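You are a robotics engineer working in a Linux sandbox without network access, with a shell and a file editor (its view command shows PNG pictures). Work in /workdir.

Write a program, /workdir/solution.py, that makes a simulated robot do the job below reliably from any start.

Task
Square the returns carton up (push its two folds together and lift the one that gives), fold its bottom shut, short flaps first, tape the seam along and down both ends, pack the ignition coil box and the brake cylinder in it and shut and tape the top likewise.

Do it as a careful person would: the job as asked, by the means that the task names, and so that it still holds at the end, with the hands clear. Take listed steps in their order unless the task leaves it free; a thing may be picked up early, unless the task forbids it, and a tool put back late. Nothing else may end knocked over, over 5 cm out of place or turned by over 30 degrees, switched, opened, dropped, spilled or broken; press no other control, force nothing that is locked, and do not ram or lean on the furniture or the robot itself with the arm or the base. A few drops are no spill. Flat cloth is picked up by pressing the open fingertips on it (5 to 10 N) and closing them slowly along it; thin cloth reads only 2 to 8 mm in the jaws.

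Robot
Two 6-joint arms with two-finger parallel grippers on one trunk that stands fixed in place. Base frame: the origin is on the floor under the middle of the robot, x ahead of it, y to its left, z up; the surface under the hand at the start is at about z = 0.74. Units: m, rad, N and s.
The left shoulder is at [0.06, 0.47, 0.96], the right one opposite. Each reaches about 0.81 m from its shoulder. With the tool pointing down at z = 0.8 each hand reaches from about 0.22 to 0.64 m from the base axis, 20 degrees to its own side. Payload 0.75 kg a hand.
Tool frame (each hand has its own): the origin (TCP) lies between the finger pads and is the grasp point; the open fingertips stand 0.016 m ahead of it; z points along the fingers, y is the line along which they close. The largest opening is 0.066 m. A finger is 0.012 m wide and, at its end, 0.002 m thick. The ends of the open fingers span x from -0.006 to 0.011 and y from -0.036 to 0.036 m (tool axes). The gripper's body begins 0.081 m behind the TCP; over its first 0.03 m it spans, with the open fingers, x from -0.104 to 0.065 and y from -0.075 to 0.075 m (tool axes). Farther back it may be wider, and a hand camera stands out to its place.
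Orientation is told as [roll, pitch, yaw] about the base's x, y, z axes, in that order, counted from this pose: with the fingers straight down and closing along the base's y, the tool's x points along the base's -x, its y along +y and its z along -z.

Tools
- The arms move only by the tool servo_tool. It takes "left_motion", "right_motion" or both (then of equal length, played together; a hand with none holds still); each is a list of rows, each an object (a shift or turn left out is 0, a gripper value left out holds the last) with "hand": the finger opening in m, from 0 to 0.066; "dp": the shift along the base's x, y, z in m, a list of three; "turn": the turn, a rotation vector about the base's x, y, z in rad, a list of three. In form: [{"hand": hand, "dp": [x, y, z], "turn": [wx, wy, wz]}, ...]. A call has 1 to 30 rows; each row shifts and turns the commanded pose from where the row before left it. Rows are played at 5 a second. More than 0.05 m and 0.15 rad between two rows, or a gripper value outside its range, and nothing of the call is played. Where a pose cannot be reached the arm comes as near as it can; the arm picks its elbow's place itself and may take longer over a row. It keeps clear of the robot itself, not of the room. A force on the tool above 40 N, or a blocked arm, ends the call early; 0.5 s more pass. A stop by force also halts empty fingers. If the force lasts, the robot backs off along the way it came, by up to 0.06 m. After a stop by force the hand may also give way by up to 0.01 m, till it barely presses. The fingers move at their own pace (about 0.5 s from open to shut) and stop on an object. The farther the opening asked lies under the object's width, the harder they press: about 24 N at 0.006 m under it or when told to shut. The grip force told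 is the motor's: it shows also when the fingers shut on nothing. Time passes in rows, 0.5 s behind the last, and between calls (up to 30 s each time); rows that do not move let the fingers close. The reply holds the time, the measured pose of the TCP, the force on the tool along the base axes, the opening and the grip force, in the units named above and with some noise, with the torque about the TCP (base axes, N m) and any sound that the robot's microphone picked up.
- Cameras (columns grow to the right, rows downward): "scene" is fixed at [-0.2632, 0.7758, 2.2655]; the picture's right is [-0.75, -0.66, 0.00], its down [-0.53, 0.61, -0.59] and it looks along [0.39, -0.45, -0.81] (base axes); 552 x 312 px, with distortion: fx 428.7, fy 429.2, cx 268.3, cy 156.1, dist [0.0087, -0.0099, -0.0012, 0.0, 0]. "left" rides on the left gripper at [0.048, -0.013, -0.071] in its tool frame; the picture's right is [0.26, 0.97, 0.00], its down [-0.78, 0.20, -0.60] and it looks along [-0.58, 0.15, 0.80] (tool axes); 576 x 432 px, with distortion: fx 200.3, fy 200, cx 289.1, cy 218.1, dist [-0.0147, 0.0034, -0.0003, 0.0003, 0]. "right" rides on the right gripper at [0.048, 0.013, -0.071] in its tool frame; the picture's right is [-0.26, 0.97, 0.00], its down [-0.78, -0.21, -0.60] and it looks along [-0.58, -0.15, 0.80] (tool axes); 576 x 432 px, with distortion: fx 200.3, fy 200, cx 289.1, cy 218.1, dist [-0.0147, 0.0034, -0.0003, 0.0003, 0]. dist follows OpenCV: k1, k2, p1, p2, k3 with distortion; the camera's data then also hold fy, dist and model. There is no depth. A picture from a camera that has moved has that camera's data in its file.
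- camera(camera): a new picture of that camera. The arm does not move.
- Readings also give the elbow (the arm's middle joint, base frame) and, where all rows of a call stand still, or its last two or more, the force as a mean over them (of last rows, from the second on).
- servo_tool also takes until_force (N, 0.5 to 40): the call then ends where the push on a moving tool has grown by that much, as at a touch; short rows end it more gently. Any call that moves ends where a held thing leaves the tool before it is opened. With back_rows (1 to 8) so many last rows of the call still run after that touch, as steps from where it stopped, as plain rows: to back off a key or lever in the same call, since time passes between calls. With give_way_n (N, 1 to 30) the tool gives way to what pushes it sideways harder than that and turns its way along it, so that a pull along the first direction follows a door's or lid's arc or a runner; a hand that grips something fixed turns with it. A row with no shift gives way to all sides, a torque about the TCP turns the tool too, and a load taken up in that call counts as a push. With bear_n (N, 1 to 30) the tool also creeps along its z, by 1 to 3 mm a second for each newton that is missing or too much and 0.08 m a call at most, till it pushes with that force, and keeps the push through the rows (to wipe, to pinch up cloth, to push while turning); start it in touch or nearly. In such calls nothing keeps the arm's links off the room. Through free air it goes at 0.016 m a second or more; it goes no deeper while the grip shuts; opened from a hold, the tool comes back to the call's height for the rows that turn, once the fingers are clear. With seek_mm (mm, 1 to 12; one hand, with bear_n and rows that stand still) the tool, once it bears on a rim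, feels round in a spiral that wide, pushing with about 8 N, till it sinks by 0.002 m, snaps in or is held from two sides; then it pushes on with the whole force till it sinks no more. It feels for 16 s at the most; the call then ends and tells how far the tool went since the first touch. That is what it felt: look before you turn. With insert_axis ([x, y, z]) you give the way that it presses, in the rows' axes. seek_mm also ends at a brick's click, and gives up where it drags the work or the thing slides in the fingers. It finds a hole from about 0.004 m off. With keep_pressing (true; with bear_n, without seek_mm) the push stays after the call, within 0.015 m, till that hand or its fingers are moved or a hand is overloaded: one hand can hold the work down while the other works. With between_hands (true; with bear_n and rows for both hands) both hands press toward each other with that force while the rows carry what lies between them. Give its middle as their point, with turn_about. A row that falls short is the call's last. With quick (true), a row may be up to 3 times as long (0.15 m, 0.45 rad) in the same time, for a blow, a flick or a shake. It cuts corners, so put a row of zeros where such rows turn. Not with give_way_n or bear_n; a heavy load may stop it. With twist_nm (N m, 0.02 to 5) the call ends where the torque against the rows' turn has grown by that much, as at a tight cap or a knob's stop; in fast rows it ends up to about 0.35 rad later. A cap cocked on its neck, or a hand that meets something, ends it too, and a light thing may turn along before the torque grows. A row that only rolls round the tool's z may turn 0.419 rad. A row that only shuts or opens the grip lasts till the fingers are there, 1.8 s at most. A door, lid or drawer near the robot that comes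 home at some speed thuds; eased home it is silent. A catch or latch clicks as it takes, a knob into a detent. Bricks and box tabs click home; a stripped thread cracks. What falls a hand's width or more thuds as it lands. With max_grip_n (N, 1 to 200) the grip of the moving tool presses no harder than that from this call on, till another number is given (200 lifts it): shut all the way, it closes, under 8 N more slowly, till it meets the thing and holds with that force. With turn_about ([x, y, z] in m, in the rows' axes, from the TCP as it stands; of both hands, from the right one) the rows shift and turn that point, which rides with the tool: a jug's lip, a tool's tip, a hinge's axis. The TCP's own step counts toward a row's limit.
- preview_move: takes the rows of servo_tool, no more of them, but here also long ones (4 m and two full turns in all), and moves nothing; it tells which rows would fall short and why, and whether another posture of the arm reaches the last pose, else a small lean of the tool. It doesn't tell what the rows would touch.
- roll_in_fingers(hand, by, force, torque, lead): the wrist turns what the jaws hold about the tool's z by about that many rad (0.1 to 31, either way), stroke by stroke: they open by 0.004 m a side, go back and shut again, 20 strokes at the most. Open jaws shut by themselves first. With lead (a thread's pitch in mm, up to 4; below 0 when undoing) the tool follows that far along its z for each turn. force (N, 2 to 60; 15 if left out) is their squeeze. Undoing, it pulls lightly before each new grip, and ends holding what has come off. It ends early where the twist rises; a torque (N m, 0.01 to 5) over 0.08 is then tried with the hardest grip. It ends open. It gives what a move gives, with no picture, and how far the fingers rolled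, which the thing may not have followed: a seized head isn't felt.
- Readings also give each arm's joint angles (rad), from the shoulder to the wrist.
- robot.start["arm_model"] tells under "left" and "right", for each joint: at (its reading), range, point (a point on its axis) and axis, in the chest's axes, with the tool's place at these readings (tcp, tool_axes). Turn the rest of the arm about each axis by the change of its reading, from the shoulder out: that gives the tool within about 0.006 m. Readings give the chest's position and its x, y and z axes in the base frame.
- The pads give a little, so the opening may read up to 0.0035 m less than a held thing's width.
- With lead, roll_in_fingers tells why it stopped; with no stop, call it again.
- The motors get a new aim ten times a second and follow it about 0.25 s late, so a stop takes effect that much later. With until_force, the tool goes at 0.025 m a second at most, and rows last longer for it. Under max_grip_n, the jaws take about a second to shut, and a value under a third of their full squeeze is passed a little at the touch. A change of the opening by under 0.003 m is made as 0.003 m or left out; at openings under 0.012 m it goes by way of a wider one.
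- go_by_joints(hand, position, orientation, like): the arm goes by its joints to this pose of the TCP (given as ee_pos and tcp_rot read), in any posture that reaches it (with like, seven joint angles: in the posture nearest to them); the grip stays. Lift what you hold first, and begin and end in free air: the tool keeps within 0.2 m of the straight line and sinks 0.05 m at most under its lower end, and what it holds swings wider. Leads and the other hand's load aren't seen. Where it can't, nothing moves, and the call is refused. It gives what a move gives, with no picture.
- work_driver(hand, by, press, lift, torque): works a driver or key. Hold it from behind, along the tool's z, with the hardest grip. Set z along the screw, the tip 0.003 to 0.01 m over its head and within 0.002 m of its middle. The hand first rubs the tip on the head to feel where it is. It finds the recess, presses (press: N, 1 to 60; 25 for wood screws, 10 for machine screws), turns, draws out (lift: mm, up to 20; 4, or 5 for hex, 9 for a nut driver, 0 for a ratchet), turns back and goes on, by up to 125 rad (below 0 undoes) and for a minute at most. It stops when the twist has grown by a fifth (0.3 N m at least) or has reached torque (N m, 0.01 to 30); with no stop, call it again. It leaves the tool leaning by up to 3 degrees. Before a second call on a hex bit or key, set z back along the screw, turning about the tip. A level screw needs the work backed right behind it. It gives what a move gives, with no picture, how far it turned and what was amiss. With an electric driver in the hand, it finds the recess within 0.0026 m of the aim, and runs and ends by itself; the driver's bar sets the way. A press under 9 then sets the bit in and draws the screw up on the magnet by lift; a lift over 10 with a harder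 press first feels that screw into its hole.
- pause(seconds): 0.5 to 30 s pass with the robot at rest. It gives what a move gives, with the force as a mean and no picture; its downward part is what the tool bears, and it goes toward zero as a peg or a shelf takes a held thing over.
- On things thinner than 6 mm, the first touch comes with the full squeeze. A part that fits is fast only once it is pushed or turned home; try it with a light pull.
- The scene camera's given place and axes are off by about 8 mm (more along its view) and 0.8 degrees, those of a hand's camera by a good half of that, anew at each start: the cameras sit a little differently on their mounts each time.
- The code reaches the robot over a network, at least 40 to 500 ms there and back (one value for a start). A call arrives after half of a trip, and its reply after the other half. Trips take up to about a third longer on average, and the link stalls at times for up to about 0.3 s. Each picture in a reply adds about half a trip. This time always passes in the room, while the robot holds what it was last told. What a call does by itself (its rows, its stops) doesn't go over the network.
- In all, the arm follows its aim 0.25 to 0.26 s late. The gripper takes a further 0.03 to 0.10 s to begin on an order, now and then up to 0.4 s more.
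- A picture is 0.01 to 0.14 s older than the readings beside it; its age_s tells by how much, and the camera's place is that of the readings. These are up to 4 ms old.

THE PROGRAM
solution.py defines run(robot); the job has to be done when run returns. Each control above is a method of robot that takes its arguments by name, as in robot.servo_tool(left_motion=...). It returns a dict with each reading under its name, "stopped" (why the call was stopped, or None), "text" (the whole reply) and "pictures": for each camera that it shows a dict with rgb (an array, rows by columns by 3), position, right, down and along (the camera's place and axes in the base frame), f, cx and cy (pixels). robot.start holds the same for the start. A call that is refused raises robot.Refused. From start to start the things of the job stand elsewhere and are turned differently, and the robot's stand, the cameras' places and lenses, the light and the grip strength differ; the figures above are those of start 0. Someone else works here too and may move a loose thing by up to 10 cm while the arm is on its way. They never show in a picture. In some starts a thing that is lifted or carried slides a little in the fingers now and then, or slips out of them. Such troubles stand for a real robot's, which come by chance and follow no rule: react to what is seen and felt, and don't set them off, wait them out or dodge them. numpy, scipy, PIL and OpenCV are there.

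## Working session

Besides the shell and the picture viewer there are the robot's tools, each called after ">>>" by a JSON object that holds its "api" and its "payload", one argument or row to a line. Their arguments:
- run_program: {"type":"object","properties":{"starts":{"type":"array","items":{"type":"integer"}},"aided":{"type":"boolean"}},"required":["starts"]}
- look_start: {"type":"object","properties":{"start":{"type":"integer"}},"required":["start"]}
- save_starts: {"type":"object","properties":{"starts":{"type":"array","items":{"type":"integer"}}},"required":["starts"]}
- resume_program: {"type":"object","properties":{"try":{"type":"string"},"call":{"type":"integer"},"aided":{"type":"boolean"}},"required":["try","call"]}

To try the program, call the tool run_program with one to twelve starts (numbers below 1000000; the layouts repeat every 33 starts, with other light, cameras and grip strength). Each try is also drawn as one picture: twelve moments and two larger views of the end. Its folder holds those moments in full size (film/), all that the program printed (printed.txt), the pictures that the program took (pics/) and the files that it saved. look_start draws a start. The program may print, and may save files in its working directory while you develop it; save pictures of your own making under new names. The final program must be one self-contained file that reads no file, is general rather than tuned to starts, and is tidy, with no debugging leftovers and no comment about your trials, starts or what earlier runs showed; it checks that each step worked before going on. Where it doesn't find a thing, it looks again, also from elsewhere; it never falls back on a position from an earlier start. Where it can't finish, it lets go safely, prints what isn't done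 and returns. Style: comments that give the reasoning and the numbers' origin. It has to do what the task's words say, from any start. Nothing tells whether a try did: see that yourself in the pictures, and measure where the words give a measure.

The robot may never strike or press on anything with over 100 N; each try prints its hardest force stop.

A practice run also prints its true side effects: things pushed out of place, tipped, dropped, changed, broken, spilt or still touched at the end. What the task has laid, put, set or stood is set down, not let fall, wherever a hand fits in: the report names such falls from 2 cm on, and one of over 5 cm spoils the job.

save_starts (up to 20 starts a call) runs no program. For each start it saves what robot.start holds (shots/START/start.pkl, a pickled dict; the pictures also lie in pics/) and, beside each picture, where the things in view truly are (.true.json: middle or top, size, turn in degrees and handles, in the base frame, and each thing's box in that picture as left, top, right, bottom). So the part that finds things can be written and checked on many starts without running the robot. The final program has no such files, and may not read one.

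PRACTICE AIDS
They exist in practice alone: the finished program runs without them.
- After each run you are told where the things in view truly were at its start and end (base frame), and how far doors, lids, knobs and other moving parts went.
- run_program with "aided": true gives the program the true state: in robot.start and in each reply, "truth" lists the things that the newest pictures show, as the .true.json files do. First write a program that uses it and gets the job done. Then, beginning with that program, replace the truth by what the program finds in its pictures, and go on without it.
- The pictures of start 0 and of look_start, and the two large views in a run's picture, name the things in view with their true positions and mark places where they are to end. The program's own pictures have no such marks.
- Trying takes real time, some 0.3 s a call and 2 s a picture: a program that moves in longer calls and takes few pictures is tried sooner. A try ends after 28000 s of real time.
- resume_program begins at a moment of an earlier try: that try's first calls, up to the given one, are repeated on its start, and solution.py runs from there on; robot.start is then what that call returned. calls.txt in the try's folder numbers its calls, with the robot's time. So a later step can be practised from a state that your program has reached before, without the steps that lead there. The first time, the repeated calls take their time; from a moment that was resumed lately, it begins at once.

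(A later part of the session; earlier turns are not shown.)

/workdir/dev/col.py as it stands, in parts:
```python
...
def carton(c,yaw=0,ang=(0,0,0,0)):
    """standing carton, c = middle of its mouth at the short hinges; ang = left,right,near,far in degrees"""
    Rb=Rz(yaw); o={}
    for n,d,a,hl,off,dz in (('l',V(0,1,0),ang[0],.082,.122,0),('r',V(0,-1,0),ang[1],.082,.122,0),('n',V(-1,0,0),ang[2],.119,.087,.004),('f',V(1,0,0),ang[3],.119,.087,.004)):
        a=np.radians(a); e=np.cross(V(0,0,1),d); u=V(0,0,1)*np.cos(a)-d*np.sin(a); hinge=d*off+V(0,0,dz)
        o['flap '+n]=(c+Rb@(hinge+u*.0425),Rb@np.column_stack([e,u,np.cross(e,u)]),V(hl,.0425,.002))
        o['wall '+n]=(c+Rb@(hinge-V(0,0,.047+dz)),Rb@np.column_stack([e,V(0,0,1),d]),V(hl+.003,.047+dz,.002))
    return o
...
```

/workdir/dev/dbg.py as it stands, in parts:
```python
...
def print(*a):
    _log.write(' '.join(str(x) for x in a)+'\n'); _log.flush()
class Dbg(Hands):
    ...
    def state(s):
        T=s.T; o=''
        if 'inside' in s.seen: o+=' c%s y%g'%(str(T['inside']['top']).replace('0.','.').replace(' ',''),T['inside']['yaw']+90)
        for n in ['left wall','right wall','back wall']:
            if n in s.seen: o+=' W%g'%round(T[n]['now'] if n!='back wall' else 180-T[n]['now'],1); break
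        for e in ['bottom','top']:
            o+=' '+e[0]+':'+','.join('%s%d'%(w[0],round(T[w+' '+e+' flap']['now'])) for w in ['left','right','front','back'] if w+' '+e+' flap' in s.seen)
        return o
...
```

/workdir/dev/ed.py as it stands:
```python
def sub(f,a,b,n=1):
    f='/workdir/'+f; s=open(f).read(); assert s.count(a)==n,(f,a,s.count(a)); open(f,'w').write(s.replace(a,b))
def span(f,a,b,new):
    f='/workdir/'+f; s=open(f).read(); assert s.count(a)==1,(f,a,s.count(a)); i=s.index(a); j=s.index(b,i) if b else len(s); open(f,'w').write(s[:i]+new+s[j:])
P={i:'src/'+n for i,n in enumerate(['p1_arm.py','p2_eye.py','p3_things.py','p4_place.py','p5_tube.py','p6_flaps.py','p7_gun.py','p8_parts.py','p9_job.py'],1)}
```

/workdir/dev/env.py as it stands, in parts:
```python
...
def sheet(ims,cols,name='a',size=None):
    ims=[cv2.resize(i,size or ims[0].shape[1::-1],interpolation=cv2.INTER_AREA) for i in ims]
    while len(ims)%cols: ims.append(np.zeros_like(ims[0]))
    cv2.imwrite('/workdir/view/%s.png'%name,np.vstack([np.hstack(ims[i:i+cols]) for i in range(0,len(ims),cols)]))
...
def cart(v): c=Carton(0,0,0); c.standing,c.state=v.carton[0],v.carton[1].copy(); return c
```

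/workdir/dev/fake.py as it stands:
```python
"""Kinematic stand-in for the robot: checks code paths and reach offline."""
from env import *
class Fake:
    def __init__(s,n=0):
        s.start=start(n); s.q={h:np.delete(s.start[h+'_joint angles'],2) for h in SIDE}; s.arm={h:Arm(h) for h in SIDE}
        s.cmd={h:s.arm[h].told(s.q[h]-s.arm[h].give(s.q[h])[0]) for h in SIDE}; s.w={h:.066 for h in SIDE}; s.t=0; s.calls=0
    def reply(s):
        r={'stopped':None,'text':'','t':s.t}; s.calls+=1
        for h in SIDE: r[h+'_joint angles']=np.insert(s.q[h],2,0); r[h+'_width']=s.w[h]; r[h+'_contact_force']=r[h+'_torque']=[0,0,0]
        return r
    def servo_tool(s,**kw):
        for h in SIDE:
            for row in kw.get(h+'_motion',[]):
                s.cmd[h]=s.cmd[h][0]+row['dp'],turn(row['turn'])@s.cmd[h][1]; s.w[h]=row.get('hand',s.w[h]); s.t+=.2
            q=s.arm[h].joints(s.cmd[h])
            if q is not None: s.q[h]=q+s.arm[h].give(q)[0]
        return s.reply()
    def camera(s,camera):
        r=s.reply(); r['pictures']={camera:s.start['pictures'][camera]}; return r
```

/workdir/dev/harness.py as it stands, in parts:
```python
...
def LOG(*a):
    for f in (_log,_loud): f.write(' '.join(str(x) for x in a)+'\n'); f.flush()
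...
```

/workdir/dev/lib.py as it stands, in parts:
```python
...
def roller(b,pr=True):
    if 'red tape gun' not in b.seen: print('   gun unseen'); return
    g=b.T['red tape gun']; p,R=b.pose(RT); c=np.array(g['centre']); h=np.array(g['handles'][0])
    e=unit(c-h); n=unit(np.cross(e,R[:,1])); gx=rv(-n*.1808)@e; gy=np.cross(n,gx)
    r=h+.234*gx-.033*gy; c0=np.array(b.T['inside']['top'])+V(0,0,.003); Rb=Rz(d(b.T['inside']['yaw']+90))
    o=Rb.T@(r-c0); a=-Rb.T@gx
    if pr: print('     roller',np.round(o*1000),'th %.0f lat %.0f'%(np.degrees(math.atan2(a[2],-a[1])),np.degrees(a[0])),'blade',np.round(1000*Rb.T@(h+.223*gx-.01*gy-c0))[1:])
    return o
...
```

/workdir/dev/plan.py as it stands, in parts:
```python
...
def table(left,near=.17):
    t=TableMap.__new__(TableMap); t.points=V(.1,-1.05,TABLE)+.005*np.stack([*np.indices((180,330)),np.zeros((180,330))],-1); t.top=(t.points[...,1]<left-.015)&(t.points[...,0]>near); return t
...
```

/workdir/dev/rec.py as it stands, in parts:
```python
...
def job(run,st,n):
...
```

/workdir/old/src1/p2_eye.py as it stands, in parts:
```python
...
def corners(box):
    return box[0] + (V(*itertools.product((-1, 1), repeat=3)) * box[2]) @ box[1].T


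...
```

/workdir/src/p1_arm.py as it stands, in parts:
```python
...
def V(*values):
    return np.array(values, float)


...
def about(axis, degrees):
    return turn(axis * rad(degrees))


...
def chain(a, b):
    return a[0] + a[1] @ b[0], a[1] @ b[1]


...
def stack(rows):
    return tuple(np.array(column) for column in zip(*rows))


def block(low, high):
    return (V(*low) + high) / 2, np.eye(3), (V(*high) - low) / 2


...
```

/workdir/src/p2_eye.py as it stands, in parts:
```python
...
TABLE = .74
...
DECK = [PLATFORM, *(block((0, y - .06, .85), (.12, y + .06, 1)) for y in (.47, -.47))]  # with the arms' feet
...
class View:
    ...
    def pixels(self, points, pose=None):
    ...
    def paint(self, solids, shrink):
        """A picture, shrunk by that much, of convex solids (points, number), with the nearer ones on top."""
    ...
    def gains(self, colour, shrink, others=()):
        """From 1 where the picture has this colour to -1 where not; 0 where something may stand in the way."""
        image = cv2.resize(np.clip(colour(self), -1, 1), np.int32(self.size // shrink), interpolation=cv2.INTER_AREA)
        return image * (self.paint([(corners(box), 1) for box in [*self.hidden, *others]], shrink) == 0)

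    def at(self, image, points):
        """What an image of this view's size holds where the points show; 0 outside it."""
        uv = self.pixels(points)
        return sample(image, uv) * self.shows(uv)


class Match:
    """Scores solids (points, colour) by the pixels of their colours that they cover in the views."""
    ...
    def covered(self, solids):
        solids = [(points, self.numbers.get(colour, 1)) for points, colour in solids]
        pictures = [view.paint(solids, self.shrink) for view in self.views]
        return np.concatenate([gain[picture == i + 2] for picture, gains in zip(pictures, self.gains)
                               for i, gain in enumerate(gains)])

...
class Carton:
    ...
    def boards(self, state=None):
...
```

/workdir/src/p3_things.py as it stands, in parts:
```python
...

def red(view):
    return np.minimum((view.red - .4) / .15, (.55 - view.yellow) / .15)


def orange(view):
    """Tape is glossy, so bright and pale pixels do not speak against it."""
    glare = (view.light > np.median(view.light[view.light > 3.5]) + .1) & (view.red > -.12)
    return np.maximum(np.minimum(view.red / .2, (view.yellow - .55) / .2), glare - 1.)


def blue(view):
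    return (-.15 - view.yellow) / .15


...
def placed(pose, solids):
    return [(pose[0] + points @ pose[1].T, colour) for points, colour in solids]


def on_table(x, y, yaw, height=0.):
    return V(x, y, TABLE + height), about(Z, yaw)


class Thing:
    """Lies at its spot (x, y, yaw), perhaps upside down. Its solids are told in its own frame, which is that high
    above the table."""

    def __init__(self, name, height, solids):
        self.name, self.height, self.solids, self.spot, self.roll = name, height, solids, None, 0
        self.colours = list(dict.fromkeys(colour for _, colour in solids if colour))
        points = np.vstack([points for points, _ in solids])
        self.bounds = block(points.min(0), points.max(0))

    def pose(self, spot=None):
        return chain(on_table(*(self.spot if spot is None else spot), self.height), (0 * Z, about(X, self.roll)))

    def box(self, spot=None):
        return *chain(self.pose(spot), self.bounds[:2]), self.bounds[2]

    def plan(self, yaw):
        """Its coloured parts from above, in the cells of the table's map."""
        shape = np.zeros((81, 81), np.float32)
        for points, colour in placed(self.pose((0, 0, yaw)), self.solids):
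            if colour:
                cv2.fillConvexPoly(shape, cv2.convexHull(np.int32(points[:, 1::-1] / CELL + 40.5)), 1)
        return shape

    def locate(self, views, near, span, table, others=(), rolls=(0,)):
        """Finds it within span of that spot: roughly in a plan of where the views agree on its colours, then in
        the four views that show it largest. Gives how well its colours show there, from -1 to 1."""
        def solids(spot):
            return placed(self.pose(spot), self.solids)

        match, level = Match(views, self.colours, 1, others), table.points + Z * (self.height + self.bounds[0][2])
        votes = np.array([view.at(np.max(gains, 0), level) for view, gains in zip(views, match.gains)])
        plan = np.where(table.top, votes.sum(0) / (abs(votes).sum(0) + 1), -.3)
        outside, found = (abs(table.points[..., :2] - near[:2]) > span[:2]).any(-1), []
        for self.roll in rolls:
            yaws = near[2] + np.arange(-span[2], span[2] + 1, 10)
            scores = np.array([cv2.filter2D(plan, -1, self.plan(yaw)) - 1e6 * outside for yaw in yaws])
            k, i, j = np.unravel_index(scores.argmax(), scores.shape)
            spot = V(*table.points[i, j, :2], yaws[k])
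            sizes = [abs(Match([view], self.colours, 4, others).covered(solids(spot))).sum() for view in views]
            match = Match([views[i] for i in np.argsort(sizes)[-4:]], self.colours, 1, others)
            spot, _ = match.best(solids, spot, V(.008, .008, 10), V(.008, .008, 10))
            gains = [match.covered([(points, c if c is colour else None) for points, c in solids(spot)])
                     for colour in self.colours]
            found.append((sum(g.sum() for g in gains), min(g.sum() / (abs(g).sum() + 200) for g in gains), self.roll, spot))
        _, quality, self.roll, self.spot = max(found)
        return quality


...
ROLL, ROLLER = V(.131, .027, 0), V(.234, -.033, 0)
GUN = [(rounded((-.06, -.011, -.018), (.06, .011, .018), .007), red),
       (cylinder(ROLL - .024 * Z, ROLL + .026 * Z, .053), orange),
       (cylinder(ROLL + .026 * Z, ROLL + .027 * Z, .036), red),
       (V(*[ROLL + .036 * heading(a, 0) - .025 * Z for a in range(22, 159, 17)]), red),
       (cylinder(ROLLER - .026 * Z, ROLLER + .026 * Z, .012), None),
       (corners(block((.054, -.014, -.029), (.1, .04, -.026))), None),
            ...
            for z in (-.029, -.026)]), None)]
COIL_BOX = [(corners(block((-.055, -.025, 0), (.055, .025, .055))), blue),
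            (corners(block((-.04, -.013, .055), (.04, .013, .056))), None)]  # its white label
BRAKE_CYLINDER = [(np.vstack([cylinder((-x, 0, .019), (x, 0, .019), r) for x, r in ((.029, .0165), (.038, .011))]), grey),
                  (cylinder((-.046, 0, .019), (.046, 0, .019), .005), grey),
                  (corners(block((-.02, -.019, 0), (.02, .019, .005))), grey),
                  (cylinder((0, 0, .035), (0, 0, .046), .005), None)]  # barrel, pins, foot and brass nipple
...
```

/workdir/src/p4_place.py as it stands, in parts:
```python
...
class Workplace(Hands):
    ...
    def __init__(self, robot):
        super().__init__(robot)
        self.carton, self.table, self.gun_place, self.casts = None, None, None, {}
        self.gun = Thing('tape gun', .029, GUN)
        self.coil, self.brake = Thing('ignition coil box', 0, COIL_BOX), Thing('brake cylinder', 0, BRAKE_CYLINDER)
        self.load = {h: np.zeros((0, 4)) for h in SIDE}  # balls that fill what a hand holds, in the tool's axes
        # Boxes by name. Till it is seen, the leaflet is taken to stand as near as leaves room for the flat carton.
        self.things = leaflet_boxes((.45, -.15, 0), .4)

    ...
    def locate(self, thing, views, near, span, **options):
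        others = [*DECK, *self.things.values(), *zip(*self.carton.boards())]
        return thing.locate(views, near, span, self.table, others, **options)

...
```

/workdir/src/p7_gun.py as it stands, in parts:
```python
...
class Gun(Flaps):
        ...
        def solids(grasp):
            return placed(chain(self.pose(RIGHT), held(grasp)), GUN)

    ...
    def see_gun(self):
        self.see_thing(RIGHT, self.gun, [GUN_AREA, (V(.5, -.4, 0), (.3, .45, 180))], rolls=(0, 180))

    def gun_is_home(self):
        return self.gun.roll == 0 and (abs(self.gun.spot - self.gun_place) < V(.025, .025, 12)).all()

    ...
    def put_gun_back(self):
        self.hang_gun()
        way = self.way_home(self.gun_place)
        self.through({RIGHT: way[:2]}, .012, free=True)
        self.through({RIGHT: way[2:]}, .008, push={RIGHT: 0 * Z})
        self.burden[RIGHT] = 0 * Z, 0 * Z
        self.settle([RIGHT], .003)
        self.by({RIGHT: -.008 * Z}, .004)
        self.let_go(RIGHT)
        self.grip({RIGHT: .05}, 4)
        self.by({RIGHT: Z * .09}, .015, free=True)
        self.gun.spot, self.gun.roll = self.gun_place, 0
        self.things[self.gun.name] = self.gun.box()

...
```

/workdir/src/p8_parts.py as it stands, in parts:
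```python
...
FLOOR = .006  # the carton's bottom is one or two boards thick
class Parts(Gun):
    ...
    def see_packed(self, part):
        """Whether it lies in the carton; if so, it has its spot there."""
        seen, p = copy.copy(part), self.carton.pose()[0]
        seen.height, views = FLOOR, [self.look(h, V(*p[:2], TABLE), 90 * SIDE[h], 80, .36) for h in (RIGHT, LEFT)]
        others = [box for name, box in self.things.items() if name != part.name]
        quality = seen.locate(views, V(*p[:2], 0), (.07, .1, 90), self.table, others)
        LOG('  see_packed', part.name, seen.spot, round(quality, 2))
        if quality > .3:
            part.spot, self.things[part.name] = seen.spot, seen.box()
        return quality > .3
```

```bash
cd /workdir/dev && cat > e1.py <<'EOF'
from ed import *
span(P[3],'class Thing:','    def box(self','''class Thing:
    """Lies at its spot (x, y, yaw) in a rest: how high the frame of its solids is over the table, by how many
    degrees that frame's x points upward, and how far it is rolled about its x."""

    def __init__(self, name, solids, rest=(0, 0, 0)):
        self.name, self.solids, self.spot, self.rest = name, solids, None, rest
        self.colours = list(dict.fromkeys(colour for _, colour in solids if colour))
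        points = np.vstack([points for points, _ in solids])
        self.bounds = block(points.min(0), points.max(0))

    def pose(self, spot=None):
        (p, R), (_, rise, roll) = on_table(*(self.spot if spot is None else spot), self.rest[0]), self.rest
        return p, R @ about(Y, -rise) @ about(X, roll)

''')
sub(P[3],'others=(), rolls=(0,)):','others=(), rests=None):')
span(P[3],'        match, level = Match(','        outside, found','''        gains = [np.max(gains, 0) for gains in Match(views, self.colours, 1, others).gains]
''')
sub(P[3],'''        for self.roll in rolls:
            yaws''','''        for self.rest in rests or [self.rest]:
            level = table.points + Z * (self.box(near)[0][2] - TABLE)
            votes = np.array([view.at(gain, level) for view, gain in zip(views, gains)])
            plan = np.where(table.top, votes.sum(0) / (abs(votes).sum(0) + 1), -.3)
            yaws''')
sub(P[3],'''            gains = [match.covered([(points, c if c is colour else None) for points, c in solids(spot)])
                     for colour in self.colours]
            found.append((sum(g.sum() for g in gains), min(g.sum() / (abs(g).sum() + 200) for g in gains), self.roll, spot))
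        _, quality, self.roll, self.spot = max(found)''','''            parts = [match.covered([(points, c if c is colour else None) for points, c in solids(spot)])
                     for colour in self.colours]
            found.append((sum(g.sum() for g in parts), min(g.sum() / (abs(g).sum() + 200) for g in parts), self.rest, spot))
            LOG('      rest', *found[-1])
        _, quality, self.rest, self.spot = max(found)''')
sub(P[3],'''COIL_BOX = [''','''# It belongs on its side plate. After a fall it may also lie upside down, or stand on its roll or on its roller.
GUN_RESTS = (.029, 0, 0), (.021, 3.6, 180), (.032, 20.7, -90), (.018, 6.6, 90)
COIL_BOX = [''')
sub(P[4],"Thing('tape gun', .029, GUN)","Thing('tape gun', GUN, GUN_RESTS[0])")
sub(P[4],"Thing('ignition coil box', 0, COIL_BOX), Thing('brake cylinder', 0, BRAKE_CYLINDER)","Thing('ignition coil box', COIL_BOX), Thing('brake cylinder', BRAKE_CYLINDER)")
sub(P[8],"seen.height, views = FLOOR, [","seen.rest, views = (FLOOR, 0, 0), [")
sub(P[7],"rolls=(0, 180)","rests=GUN_RESTS")
sub(P[7],"return self.gun.roll == 0 and","return self.gun.rest == GUN_RESTS[0] and")
sub(P[7],"self.gun.spot, self.gun.roll = self.gun_place, 0","self.gun.spot, self.gun.rest = self.gun_place, GUN_RESTS[0]")
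EOF
python3 e1.py; cat > t_h.py <<'EOF'
from rec import *
ims=[]
for st,mark,c in ((29,474,475),(54,334,335),(55,296,297)):
    ms=sorted(int(f.split('_')[-1][:-4]) for f in glob.glob('/workdir/runs/101_start%d/mark_*'%st)); m=[x for x in ms if x>c][0]
    s=job(101,st,m); ns=[n for n in lst(101,st,'see_thing') if n>c][:8]; print(st,m,ns,s.things['plate'][0])
    s.things.pop('tape gun',None)
    vs=[ld(101,st,n) for n in ns]; ims+=[v.rgb[:,:,::-1] for v in vs[4:]]
    for sel in (vs[4:6],vs[4:8]):
        t=time.time(); q=s.locate(s.gun,sel,V(.5,-.4,0),(.3,.45,180),rests=GUN_RESTS); print(len(sel),s.gun.spot,s.gun.rest,round(q,2),round(time.time()-t,1))
sheet(ims,4,size=(432,324))
EOF
python3 t_h.py
```

```text
29 481 [483, 485, 487, 489, 491, 493, 495, 497] [ 0.7168 -0.108   0.74  ]
      rest 120.12791077396832 -0.16744337071652365 (0.029, 0, 0) [   0.4716   -0.2773 -133.5803]
      rest 290.93688478320837 0.18822300123219174 (0.021, 3.6, 180) [   0.4909   -0.2561 -117.3588]
      rest 49.47582304477692 -0.06791615990410926 (0.032, 20.7, -90) [ 0.415  -0.4429 91.3385]
      rest 970.901731832826 0.5178946055020488 (0.018, 6.6, 90) [   0.4851   -0.2727 -111.211 ]
2 [   0.4851   -0.2727 -111.211 ] (0.018, 6.6, 90) 0.52 1.1
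      rest -404.4725066891406 -0.3776906458341223 (0.029, 0, 0) [   0.4914   -0.2456 -141.8512]
      rest 642.4121054522693 -0.22463882150754627 (0.021, 3.6, 180) [   0.5029   -0.2346 -103.8096]
      rest 2182.471192454803 0.5990339819822564 (0.032, 20.7, -90) [   0.4899   -0.2588 -111.8019]
      rest 1976.800866286212 0.6056701962663292 (0.018, 6.6, 90) [   0.4878   -0.267  -110.579 ]
4 [   0.4899   -0.2588 -111.8019] (0.032, 20.7, -90) 0.6 1.9
54 341 [349, 351, 353, 355, 357, 359, 361, 363] [ 0.6633 -0.1628  0.74  ]
      rest 185.0353660620749 -0.17465676313330436 (0.029, 0, 0) [  0.5539  -0.2145 -92.5795]
      rest 0.0 0.0 (0.021, 3.6, 180) [ 0.6294 -0.3427 75.3715]
      rest 0.0 0.0 (0.032, 20.7, -90) [ 0.6196 -0.3486 66.5192]
      rest -81.14962887763977 -0.8462586838892782 (0.018, 6.6, 90) [ 0.4779 -0.4992 70.8344]
2 [  0.5539  -0.2145 -92.5795] (0.029, 0, 0) -0.17 1.3
      rest -22.727495232596993 -0.6924450095478367 (0.029, 0, 0) [ 0.5856 -0.3961 85.0541]
      rest 0.0 0.0 (0.021, 3.6, 180) [ 0.6128 -0.3505 60.9087]
      rest 0.0 0.0 (0.032, 20.7, -90) [ 0.6495 -0.3466 46.0946]
      rest -1707.238418747671 -0.9114949537968872 (0.018, 6.6, 90) [ 0.5142 -0.4065 73.85  ]
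4 [ 0.6495 -0.3466 46.0946] (0.032, 20.7, -90) 0.0 2.1
55 303 [311, 313, 315, 317, 319, 321, 323, 325] [ 0.734 -0.2    0.74 ]
      rest 0.0 0.0 (0.029, 0, 0) [  0.3437  -0.2783 128.3333]
      rest 0.0 0.0 (0.021, 3.6, 180) [  0.2939  -0.2982 167.7778]
      rest 0.0 0.0 (0.032, 20.7, -90) [  0.3073  -0.2951 171.2963]
      rest 0.0 0.0 (0.018, 6.6, 90) [  0.291  -0.268 140.   ]
2 [  0.3073  -0.2951 171.2963] (0.032, 20.7, -90) 0.0 1.1
      rest 0.0 0.0 (0.029, 0, 0) [  0.2797  -0.3013 153.3333]
      rest 30.962609273614362 -0.21109386927901408 (0.021, 3.6, 180) [  0.4723  -0.1428 -97.6388]
      rest 0.0 0.0 (0.032, 20.7, -90) [  0.3187  -0.2657 171.6667]
      rest 0.0 0.0 (0.018, 6.6, 90) [  0.3198  -0.2638 155.5556]
4 [  0.4723  -0.1428 -97.6388] (0.021, 3.6, 180) -0.21 1.8
```

View /workdir/view/a.png

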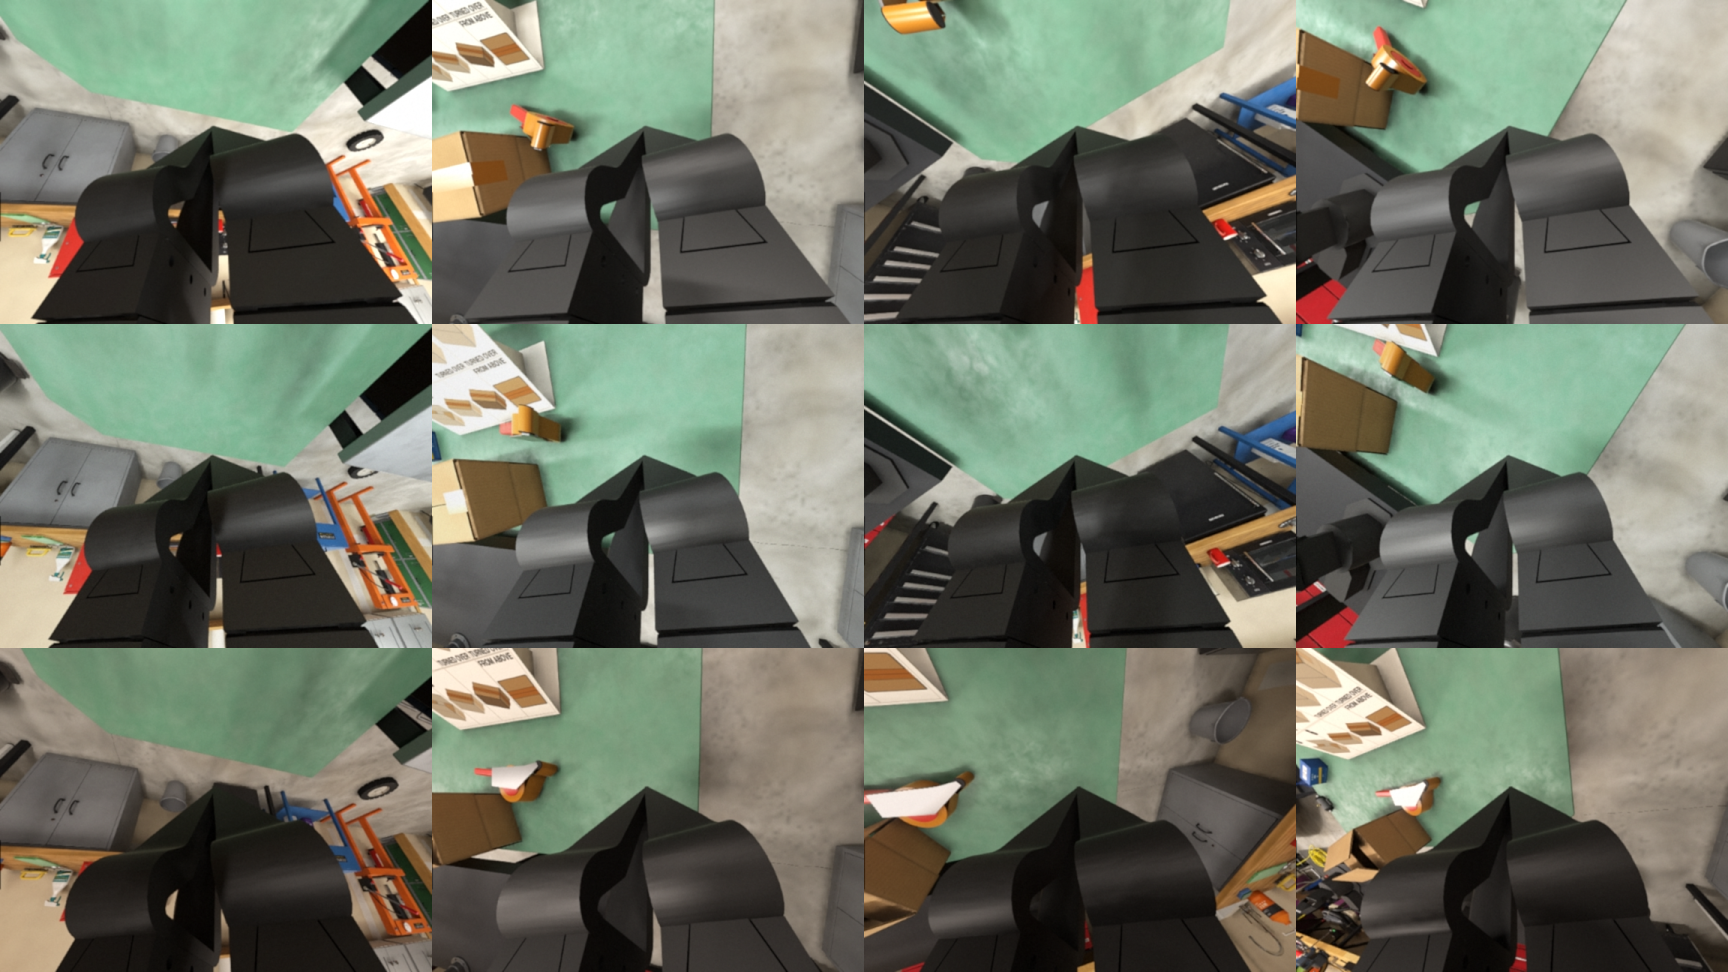

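```bash
cd /workdir/dev && cat > t_h.py <<'EOF'
from rec import *
ims=[]
for st,mark,c in ((29,474,475),(54,334,335),(55,296,297)):
    ms=sorted(int(f.split('_')[-1][:-4]) for f in glob.glob('/workdir/runs/101_start%d/mark_*'%st)); m=[x for x in ms if x>c][0]
    s=job(101,st,m); ns=[n for n in lst(101,st,'find') if n>c][8:12]; print(st,m,ns)
    s.things.pop('tape gun',None)
    vs=[ld(101,st,n) for n in ns]; ims+=[v.rgb[:,:,::-1] for v in vs]
    for sel in (vs[:2],vs):
        t=time.time(); q=s.locate(s.gun,sel,V(.5,-.4,0),(.3,.45,180),rests=GUN_RESTS); print(len(sel),s.gun.spot,s.gun.rest,round(q,2),round(time.time()-t,1))
sheet(ims,4,size=(432,324))
EOF
python3 t_h.py | cut -c1-110 | sed -E 's/([0-9]\.[0-9]{2})[0-9]{6,}/\1/g'
```

```text
29 481 [499, 501, 503, 505]
      rest 906.29 0.18 (0.029, 0, 0) [   0.4797   -0.2697 -141.1552]
      rest 565.87 0.12 (0.021, 3.6, 180) [   0.4914   -0.2736 -107.2498]
      rest 3024.24 -0.50 (0.032, 20.7, -90) [  0.4314  -0.317  -94.1872]
      rest 2890.12 -0.56 (0.018, 6.6, 90) [  0.4362  -0.3209 -95.1512]
2 [  0.4314  -0.317  -94.1872] (0.032, 20.7, -90) -0.51 1.1
      rest 1292.00 0.01 (0.029, 0, 0) [   0.4807   -0.2717 -137.5364]
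      rest 2741.34 0.11 (0.021, 3.6, 180) [   0.484    -0.2725 -121.2354]
      rest 9799.69 0.86 (0.032, 20.7, -90) [   0.4931   -0.2644 -112.4505]
      rest 8871.07 0.69 (0.018, 6.6, 90) [   0.4926   -0.2652 -111.4424]
4 [   0.4931   -0.2644 -112.4505] (0.032, 20.7, -90) 0.87 1.6
54 341 [365, 367, 369, 371]
      rest 255.25 -0.10 (0.029, 0, 0) [  0.532   -0.25   -85.8198]
      rest -2194.10 -0.91 (0.021, 3.6, 180) [ 0.5201 -0.4003 91.2999]
      rest -60.32 -0.71 (0.032, 20.7, -90) [  0.6522  -0.3435 132.4363]
      rest 0.0 0.0 (0.018, 6.6, 90) [  0.6444  -0.2851 -19.0977]
2 [  0.532   -0.25   -85.8198] (0.029, 0, 0) -0.11 1.1
      rest -925.73 -0.13 (0.029, 0, 0) [  0.5326  -0.249  -89.1834]
      rest 2643.98 -0.37 (0.021, 3.6, 180) [ 0.5332 -0.2649 76.7516]
      rest 9465.82 0.79 (0.032, 20.7, -90) [  0.5307  -0.2506 -98.8884]
      rest 8054.84 0.55 (0.018, 6.6, 90) [  0.5311  -0.2532 -97.0108]
4 [  0.5307  -0.2506 -98.8884] (0.032, 20.7, -90) 0.8 1.6
55 303 [327, 329, 331, 333]
      rest -573.45 -0.59 (0.029, 0, 0) [   0.4279   -0.1439 -171.1975]
      rest -50.33 -0.12 (0.021, 3.6, 180) [  0.4741  -0.1415 -99.4751]
      rest 0.0 0.0 (0.032, 20.7, -90) [  0.719  -0.068 110.   ]
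      rest 0.0 0.0 (0.018, 6.6, 90) [  0.3648  -0.1588 -94.4444]
2 [  0.719  -0.068 110.   ] (0.032, 20.7, -90) 0.0 1.0
      rest -976.50 -0.66 (0.029, 0, 0) [   0.4303   -0.1582 -152.9649]
      rest -209.50 -0.18 (0.021, 3.6, 180) [   0.4727   -0.1401 -100.3058]
      rest 0.0 0.0 (0.032, 20.7, -90) [  0.2991  -0.1674 -84.6091]
      rest 0.0 0.0 (0.018, 6.6, 90) [  0.3413  -0.1413 -93.3333]
4 [  0.2991  -0.1674 -84.6091] (0.032, 20.7, -90) 0.0 1.7
```

View /workdir/view/a.png

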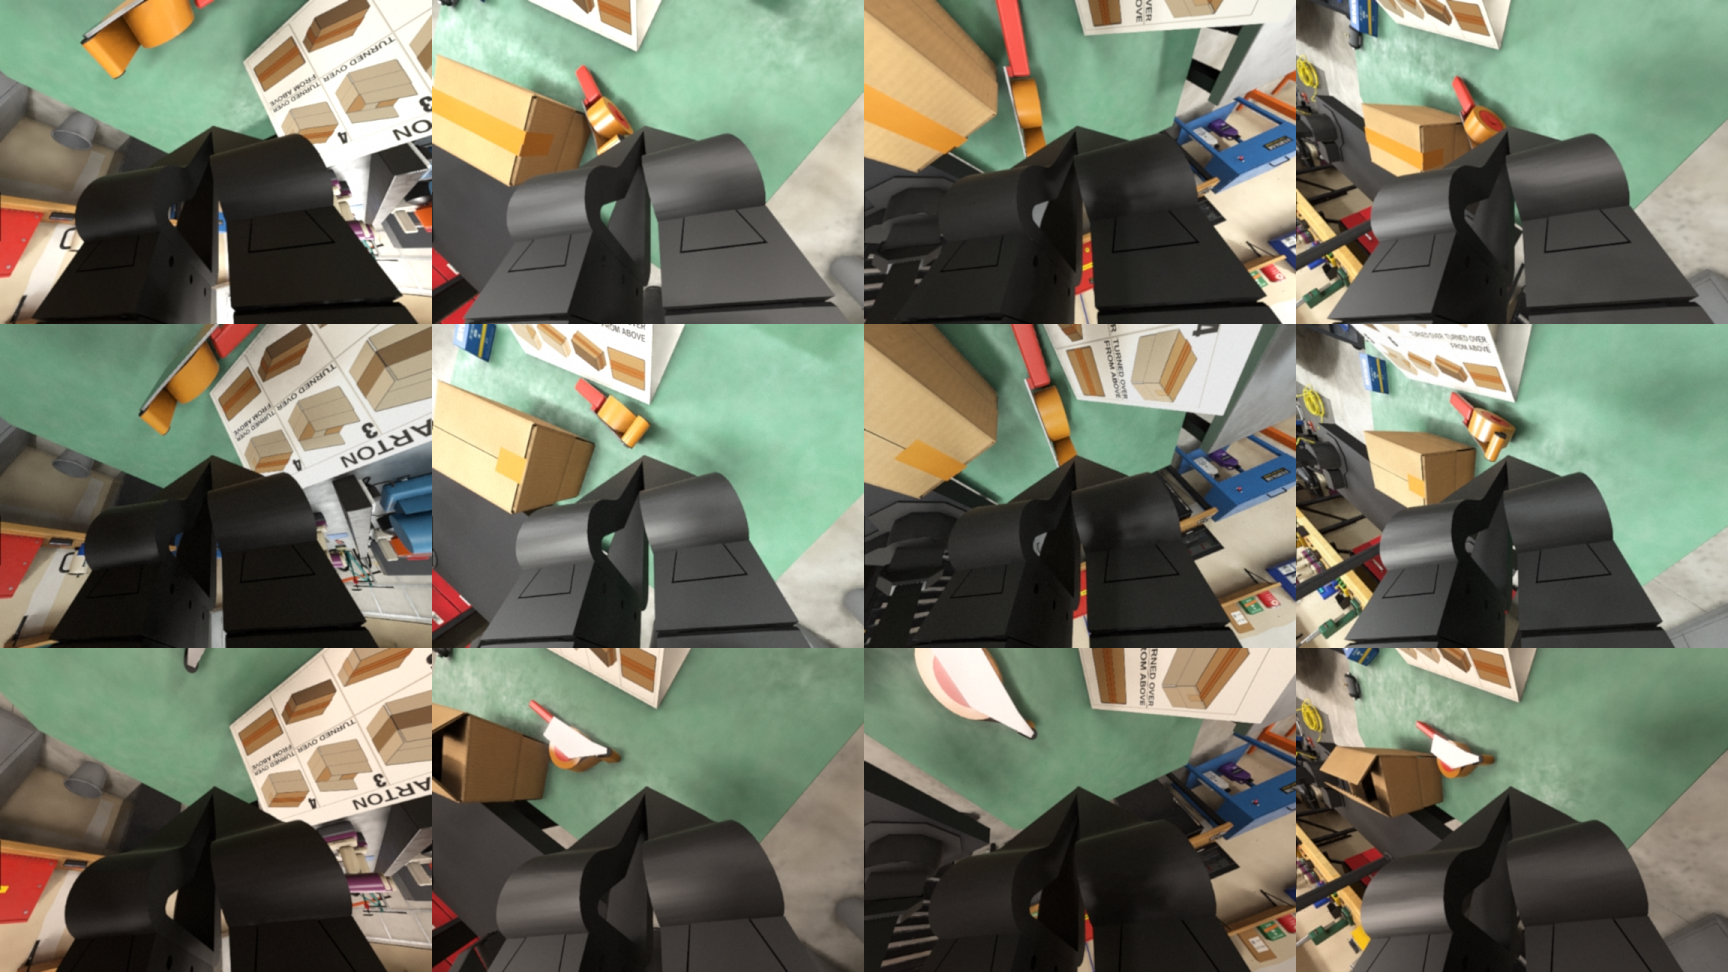

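```bash
cd /workdir/dev && cat > t_h.py <<'EOF'
from rec import *
ims=[]
s=job(101,55,303); s.things.pop('tape gun',None); g=s.gun; g.rest=GUN_RESTS[1]; g.spot=V(.477,-.142,-97)
others=[*DECK,*s.things.values(),*zip(*s.carton.boards())]
for n in (313,315,329,331,333):
    v=ld(101,55,n); m=Match([v],g.colours,1,others); so=placed(g.pose(),g.solids)
    print(n,[ (int(x.sum()),int(abs(x).sum())) for x in [m.covered([(p,c if c is col else None) for p,c in so]) for col in g.colours]])
    pic=v.paint([(p,m.numbers.get(c,1)) for p,c in so],1); uv=v.pixels(g.box()[0][None])[0].astype(int); 
    a=v.rgb[:,:,::-1].copy(); b=a.copy(); b[pic==1]=(128,128,128)
    for i in (0,1):
        G=m.gains[0][i]; k=pic==i+2; b[k]=np.stack([0*G+100*i,np.maximum(G,0)*255,np.maximum(-G,0)*255],-1)[k]
    for im in (a,b): ims.append(cv2.getRectSubPix(im,(200,150),(float(np.clip(uv[0],100,476)),float(np.clip(uv[1],75,350)))))
    for i in (0,1):
        k=(pic==i+2)&(m.gains[0][i]<-.3)
        if k.any(): print('   ',i,k.sum(),np.round([np.median(x[k]) for x in (v.red,v.yellow,v.light)],2),round(float(np.median(v.light[v.light>3.5])),2))
sheet(ims[::2]+ims[1::2],5,size=(340,255))
EOF
python3 t_h.py
```

```text
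313 [(-99, 135), (255, 753)]
    0 125 [0.16 0.13 4.73] 4.88
    1 265 [0.14 0.24 4.51] 4.88
315 [(0, 0), (0, 0)]
329 [(-9, 278), (-118, 118)]
    0 151 [0.12 0.12 5.03] 4.73
    1 134 [0.2  0.29 4.42] 4.73
331 [(0, 0), (-271, 271)]
    1 282 [0.16 0.33 4.58] 4.76
333 [(-109, 350), (-153, 160)]
    0 277 [0.24 0.08 5.05] 4.76
    1 177 [0.19 0.33 4.48] 4.76
```

View /workdir/view/a.png

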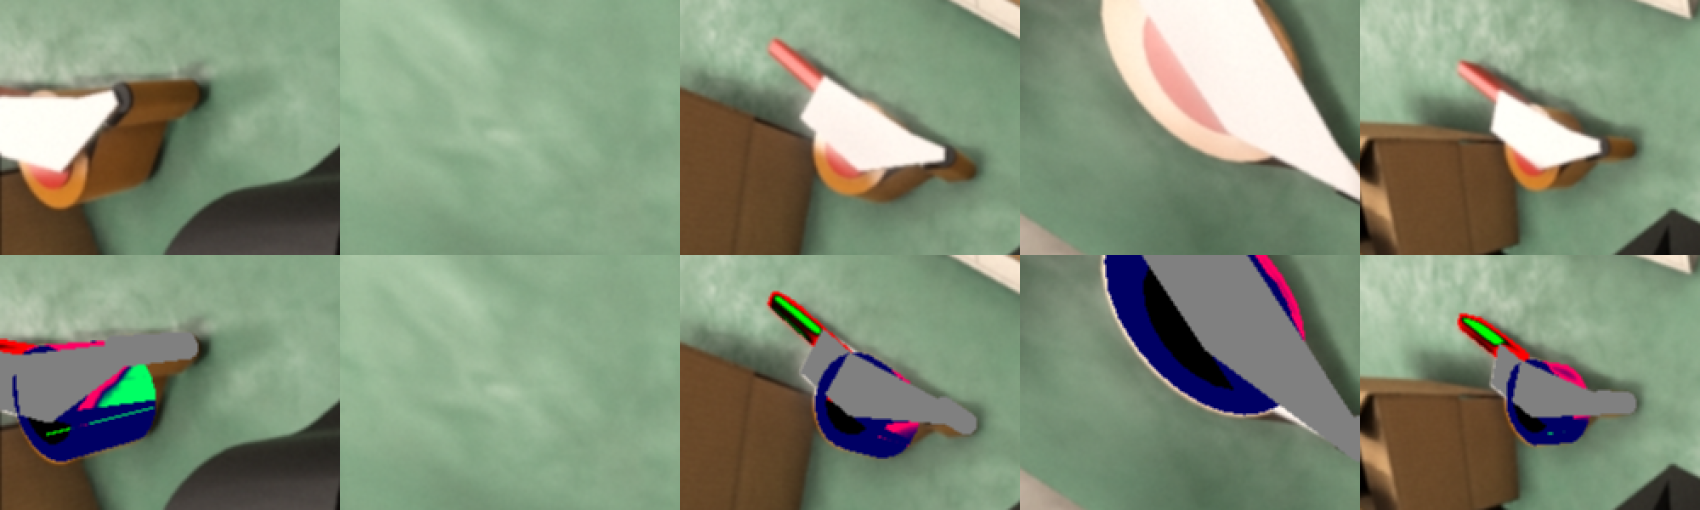

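```bash
cd /workdir/dev && cat > t_i.py <<'EOF'
from rec import *
s=job(101,55,303); s.things.pop('tape gun',None); g=s.gun; g.rest=GUN_RESTS[1]; g.spot=V(.477,-.142,-97)
others=[*DECK,*s.things.values(),*zip(*s.carton.boards())]; print(list(s.things),s.carton.state)
for n in (329,331):
    v=ld(101,55,n); uv=v.pixels(chain(g.pose(),(ROLL+V(0,.04,-.02),np.eye(3)))[0][None])[0].astype(int); print(n,v.pose[0],uv)
    for i,b in enumerate([*v.hidden,*others]):
        if v.paint([(corners(b),1)],1)[uv[1],uv[0]]: print('  ',i-len(v.hidden),b[0],b[2],((corners(b)-v.pose[0])@v.pose[1][:,2]).round(2))
    print('  ',v.red[uv[1],uv[0]],v.yellow[uv[1],uv[0]],v.light[uv[1],uv[0]],orange(v)[uv[1],uv[0]])
    print(v.T.get('red tape gun'))
EOF
python3 t_i.py; sed -n '/^class Carton/,/def search/p' ../src/p2_eye.py
```

```text
['leaflet', 'plate', 'ignition coil box', 'brake cylinder'] [ 0.3218 -0.2115  0.8736  6.7745 91.5096 -0.2716  3.0106  1.4289 -0.4007 53.0511 94.6487 52.0285 91.7785]
329 [ 0.4889 -0.5832  1.1365] [170 150]
   10 [ 0.3362 -0.3327  0.8736] [0.0505 0.085  0.002 ] [0.35 0.35 0.38 0.38 0.25 0.25 0.29 0.29]
   0.48454994 0.6594359 4.765124 0.5471795797348022
{'name': 'red tape gun', 'centre': [0.449, -0.232, 0.767], 'size': [0.307, 0.125, 0.058], 'yaw': -97.0, 'tilt': 176, 'foot_top_z': [0.727, 0.808], 'handles': [[0.477, -0.142, 0.761]]}
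331 [ 0.5272 -0.2389  1.1387] [102  53]
   7 [ 0.4085 -0.2035  0.8736] [0.0505 0.12   0.002 ] [0.07 0.07 0.26 0.26 0.01 0.01 0.2  0.2 ]
   0.07347913 0.054911785 5.420387 0.0
{'name': 'red tape gun', 'centre': [0.449, -0.232, 0.767], 'size': [0.307, 0.125, 0.058], 'yaw': -97.0, 'tilt': 176, 'foot_top_z': [0.727, 0.808], 'handles': [[0.477, -0.142, 0.761]]}
class Carton:
    """Four walls on a parallelogram, and a flap on both ends of each. The state is x, y, z of the middle, yaw,
    the angle at the folds (90 when square) and the angles of the flaps at the lower or near end and at the upper
    or far end (0 in line with the wall, 90 shut), in m and degrees."""

    def __init__(self, x, y, yaw, standing=False, fold=2., lower=0, upper=0):
        self.standing = standing
        self.state = V(x, y, TABLE + HINGE[0] + FLAP * math.cos(rad(np.max(lower))), yaw, fold, *[0] * 8)
        self.state[5:9], self.state[9:] = lower, upper
        if np.min(lower) > 80:
            self.state[2] = TABLE + HINGE[0] + BOARD / 2

    def pose(self, state=None):
        """The middle, and axes that are the base's turned by the yaw."""
        x, y, z, yaw, fold = (self.state if state is None else state)[:5]
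        return V(x, y, z if self.standing else TABLE + BOARD + SHORT / 2 * math.sin(rad(fold))), about(Z, yaw)

    def boards(self, state=None):
        state = self.state if state is None else state
        fold, flaps = rad(state[4]), rad(state[5:]).reshape(2, 4)
        rise = SHORT / 2 * V(0, -math.cos(fold), math.sin(fold))
        corners, out = [Y * LONG / 2 - rise, -Y * LONG / 2 - rise, -Y * LONG / 2 + rise, Y * LONG / 2 + rise], []
        for i in range(4):
            a, b = corners[i], corners[(i + 1) % 4]
            half, along = norm(b - a) / 2, unit(b - a)
            normal = V(0, -along[2], along[1])
            middle = (a + b + normal * BOARD) / 2
            out.append((middle, (X, along, normal), (HALF, half, BOARD / 2)))
            for end, angle in zip((-X, X), flaps[:, i]):
                u, n = end * math.cos(angle) - normal * math.sin(angle), end * math.sin(angle) + normal * math.cos(angle)
                out.append((middle + end * HINGE[i % 2] + u * FLAP / 2, (u, along, n),
                            (FLAP / 2, half - (.001, .003)[i % 2], BOARD / 2)))
        (middle, axes, half), (p, R) = stack(out), self.pose(state)
        R = R @ about(Y, -90) if self.standing else R
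        return p + middle @ R.T, R @ axes.transpose(0, 2, 1), half

    def but(self, fold=None, short=None, long=None):
        """A copy with another angle at the folds or at the upper short or long flaps."""
        other = copy.deepcopy(self)
        for places, angle in (([4], fold), ([9 + R_END, 9 + L_END], short), ([9 + FAR, 9 + NEAR], long)):
            if angle is not None:
                other.state[places] = angle
        return other

    def search(self, match, span):
```

```bash
cd /workdir/dev && sed -n '/def see_carton/,/def stands_at/p' ../src/p5_tube.py; cat > t_h.py <<'EOF'
from rec import *
for st,c in ((29,475),(54,335),(55,297)):
    ms=sorted(int(f.split('_')[-1][:-4]) for f in glob.glob('/workdir/runs/101_start%d/mark_*'%st)); m=[x for x in ms if x>c][0]
    s=job(101,st,m); ns=[n for n in lst(101,st,'find') if n>c][8:12]
    s.things.pop('tape gun',None)
    vs=[ld(101,st,n) for n in ns]; s.carton=cart(vs[0]); print(st,m,ns,s.carton.state[:5])
    for sel in (vs[:2],vs):
        t=time.time(); q=s.locate(s.gun,sel,V(.5,-.4,0),(.3,.45,180),rests=GUN_RESTS); print(len(sel),s.gun.spot,s.gun.rest,round(q,2),round(time.time()-t,1))
EOF
python3 t_h.py | grep -v ' rest'; python3 - <<'EOF'
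from ed import *
span(P[3],'def red(view):','def blue(view):','''def glossy(view, gain):
    """Tape and handle are glossy, so bright and pale pixels do not speak against them."""
    glare = (view.light > np.median(view.light[view.light > 3.5]) + .1) & (view.red > -.12)
    return np.maximum(gain, glare - 1.)


def red(view):
    return glossy(view, np.minimum((view.red - .4) / .15, (.55 - view.yellow) / .15))


def orange(view):
    return glossy(view, np.minimum(view.red / .2, (view.yellow - .55) / .2))


''')
EOF
python3 t_h.py | cut -c1-110 | sed -E 's/([0-9]\.[0-9]{2})[0-9]{6,}/\1/g'
```

```text
    def see_carton(self, *options):
        """Keeps the option that best fits two pictures, or more from elsewhere if it does not fit well."""
        hands = [h for h in SIDE if h not in self.holding]
        target, views = self.carton.pose()[0] + Z * .04, []
        for turned, elevation, distance, span in ((50, 46, .34, (.05, .05, 0)), (95, 38, .36, (.1, .1, 20)),
                                                  (15, 65, .45, (.2, .2, 60))):
            ways = [(h, 180 - turned * SIDE[h]) for h in hands] + [(LEFT, 125 - turned)] * (len(hands) == 1)
            views += [self.look(h, target, azimuth, elevation, distance) for h, azimuth in ways]
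            match, tried = Match(views, [cardboard], 4, DECK * (not self.carton.standing)), copy.deepcopy(options or [self.carton])
            scores = [option.search(match, span) for option in tried]
            fits = [(*tried[i].fit(views), i) for i in np.argsort(scores)[-3:] if scores[i] >= max(scores) - 300]
            hits, misses, i = max(fits, key=lambda fit: fit[0] - fit[1])
            best = tried[i]
            LOG('  see_carton', round(hits / (hits + misses + 1e-6), 2), hits, [int(f[0] - f[1]) for f in fits])
            if hits > max(40, 1.5 * misses):
                self.carton = best
                self.model()
                self.park(*hands)
                return best
        raise Trouble('the carton is not found')

    def stands_at(self, spot, within):
29 481 [499, 501, 503, 505] [ 0.3227 -0.2011  0.8739 10.0273 91.9919]
2 [  0.4314  -0.317  -94.1872] (0.032, 20.7, -90) -0.51 1.4
4 [   0.4931   -0.2644 -112.4505] (0.032, 20.7, -90) 0.87 2.2
54 341 [365, 367, 369, 371] [ 0.3239 -0.2004  0.8732  9.1804 91.0397]
2 [  0.532   -0.25   -85.8198] (0.029, 0, 0) -0.11 1.4
4 [  0.5307  -0.2506 -98.8884] (0.032, 20.7, -90) 0.8 2.2
55 303 [327, 329, 331, 333] [ 0.2933 -0.0776  0.873  15.4097 89.7029]
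2 [  0.3557  -0.1317 108.8889] (0.032, 20.7, -90) 0.0 1.2
4 [  0.2104  -0.0181 -38.6694] (0.029, 0, 0) 0.0 2.1
29 481 [499, 501, 503, 505] [ 0.3227 -0.2011  0.8739 10.0273 91.9919]
      rest 1041.61 0.23 (0.029, 0, 0) [   0.4797   -0.2689 -139.9333]
      rest 647.48 0.16 (0.021, 3.6, 180) [   0.4915   -0.2707 -103.9659]
      rest 3175.66 -0.37 (0.032, 20.7, -90) [  0.4321  -0.3185 -95.1231]
      rest 3071.74 -0.48 (0.018, 6.6, 90) [  0.4293  -0.3273 -92.8638]
2 [  0.4321  -0.3185 -95.1231] (0.032, 20.7, -90) -0.37 1.3
      rest 2255.79 0.11 (0.029, 0, 0) [   0.4811   -0.2746 -130.5698]
      rest 2802.10 0.12 (0.021, 3.6, 180) [   0.4863   -0.2691 -121.8323]
      rest 9865.93 0.87 (0.032, 20.7, -90) [   0.4939   -0.2629 -112.6433]
      rest 9016.19 0.74 (0.018, 6.6, 90) [   0.4926   -0.2652 -111.4962]
4 [   0.4939   -0.2629 -112.6433] (0.032, 20.7, -90) 0.88 2.1
54 341 [365, 367, 369, 371] [ 0.3239 -0.2004  0.8732  9.1804 91.0397]
      rest 442.77 -0.05 (0.029, 0, 0) [  0.5318  -0.2536 -86.2295]
      rest -2004.75 -0.90 (0.021, 3.6, 180) [ 0.5195 -0.3983 90.7682]
      rest 0.0 0.0 (0.032, 20.7, -90) [ 0.6986 -0.3601 13.7323]
      rest 0.0 0.0 (0.018, 6.6, 90) [ 0.6346 -0.3669  8.0653]
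2 [  0.5318  -0.2536 -86.2295] (0.029, 0, 0) -0.06 1.3
      rest -367.58 -0.07 (0.029, 0, 0) [  0.531   -0.2512 -88.9082]
      rest 2975.71 -0.35 (0.021, 3.6, 180) [ 0.5329 -0.2649 76.3583]
      rest 9514.44 0.79 (0.032, 20.7, -90) [  0.5301  -0.2505 -98.6733]
      rest 8214.78 0.60 (0.018, 6.6, 90) [  0.531   -0.2535 -96.8112]
4 [  0.5301  -0.2505 -98.6733] (0.032, 20.7, -90) 0.8 2.1
55 303 [327, 329, 331, 333] [ 0.2933 -0.0776  0.873  15.4097 89.7029]
      rest 225.41 0.11 (0.029, 0, 0) [  0.3337  -0.1744 -53.093 ]
      rest 305.91 0.09 (0.021, 3.6, 180) [  0.4734  -0.1374 -95.4212]
      rest 90.12 0.0 (0.032, 20.7, -90) [  0.4036  -0.2184 107.7497]
      rest 89.26 0.0 (0.018, 6.6, 90) [  0.4022  -0.2094 108.2261]
2 [  0.4734  -0.1374 -95.4212] (0.021, 3.6, 180) 0.1 1.2
      rest 57.71 -0.10 (0.029, 0, 0) [  0.3864  -0.1388 -81.0933]
      rest 287.48 -0.09 (0.021, 3.6, 180) [  0.4725  -0.1379 -95.6854]
      rest -232.51 -0.53 (0.032, 20.7, -90) [  0.3739  -0.1542 -62.0058]
      rest -257.89 -0.60 (0.018, 6.6, 90) [  0.3832  -0.156  -62.4951]
4 [  0.4725  -0.1379 -95.6854] (0.021, 3.6, 180) -0.1 1.9
```

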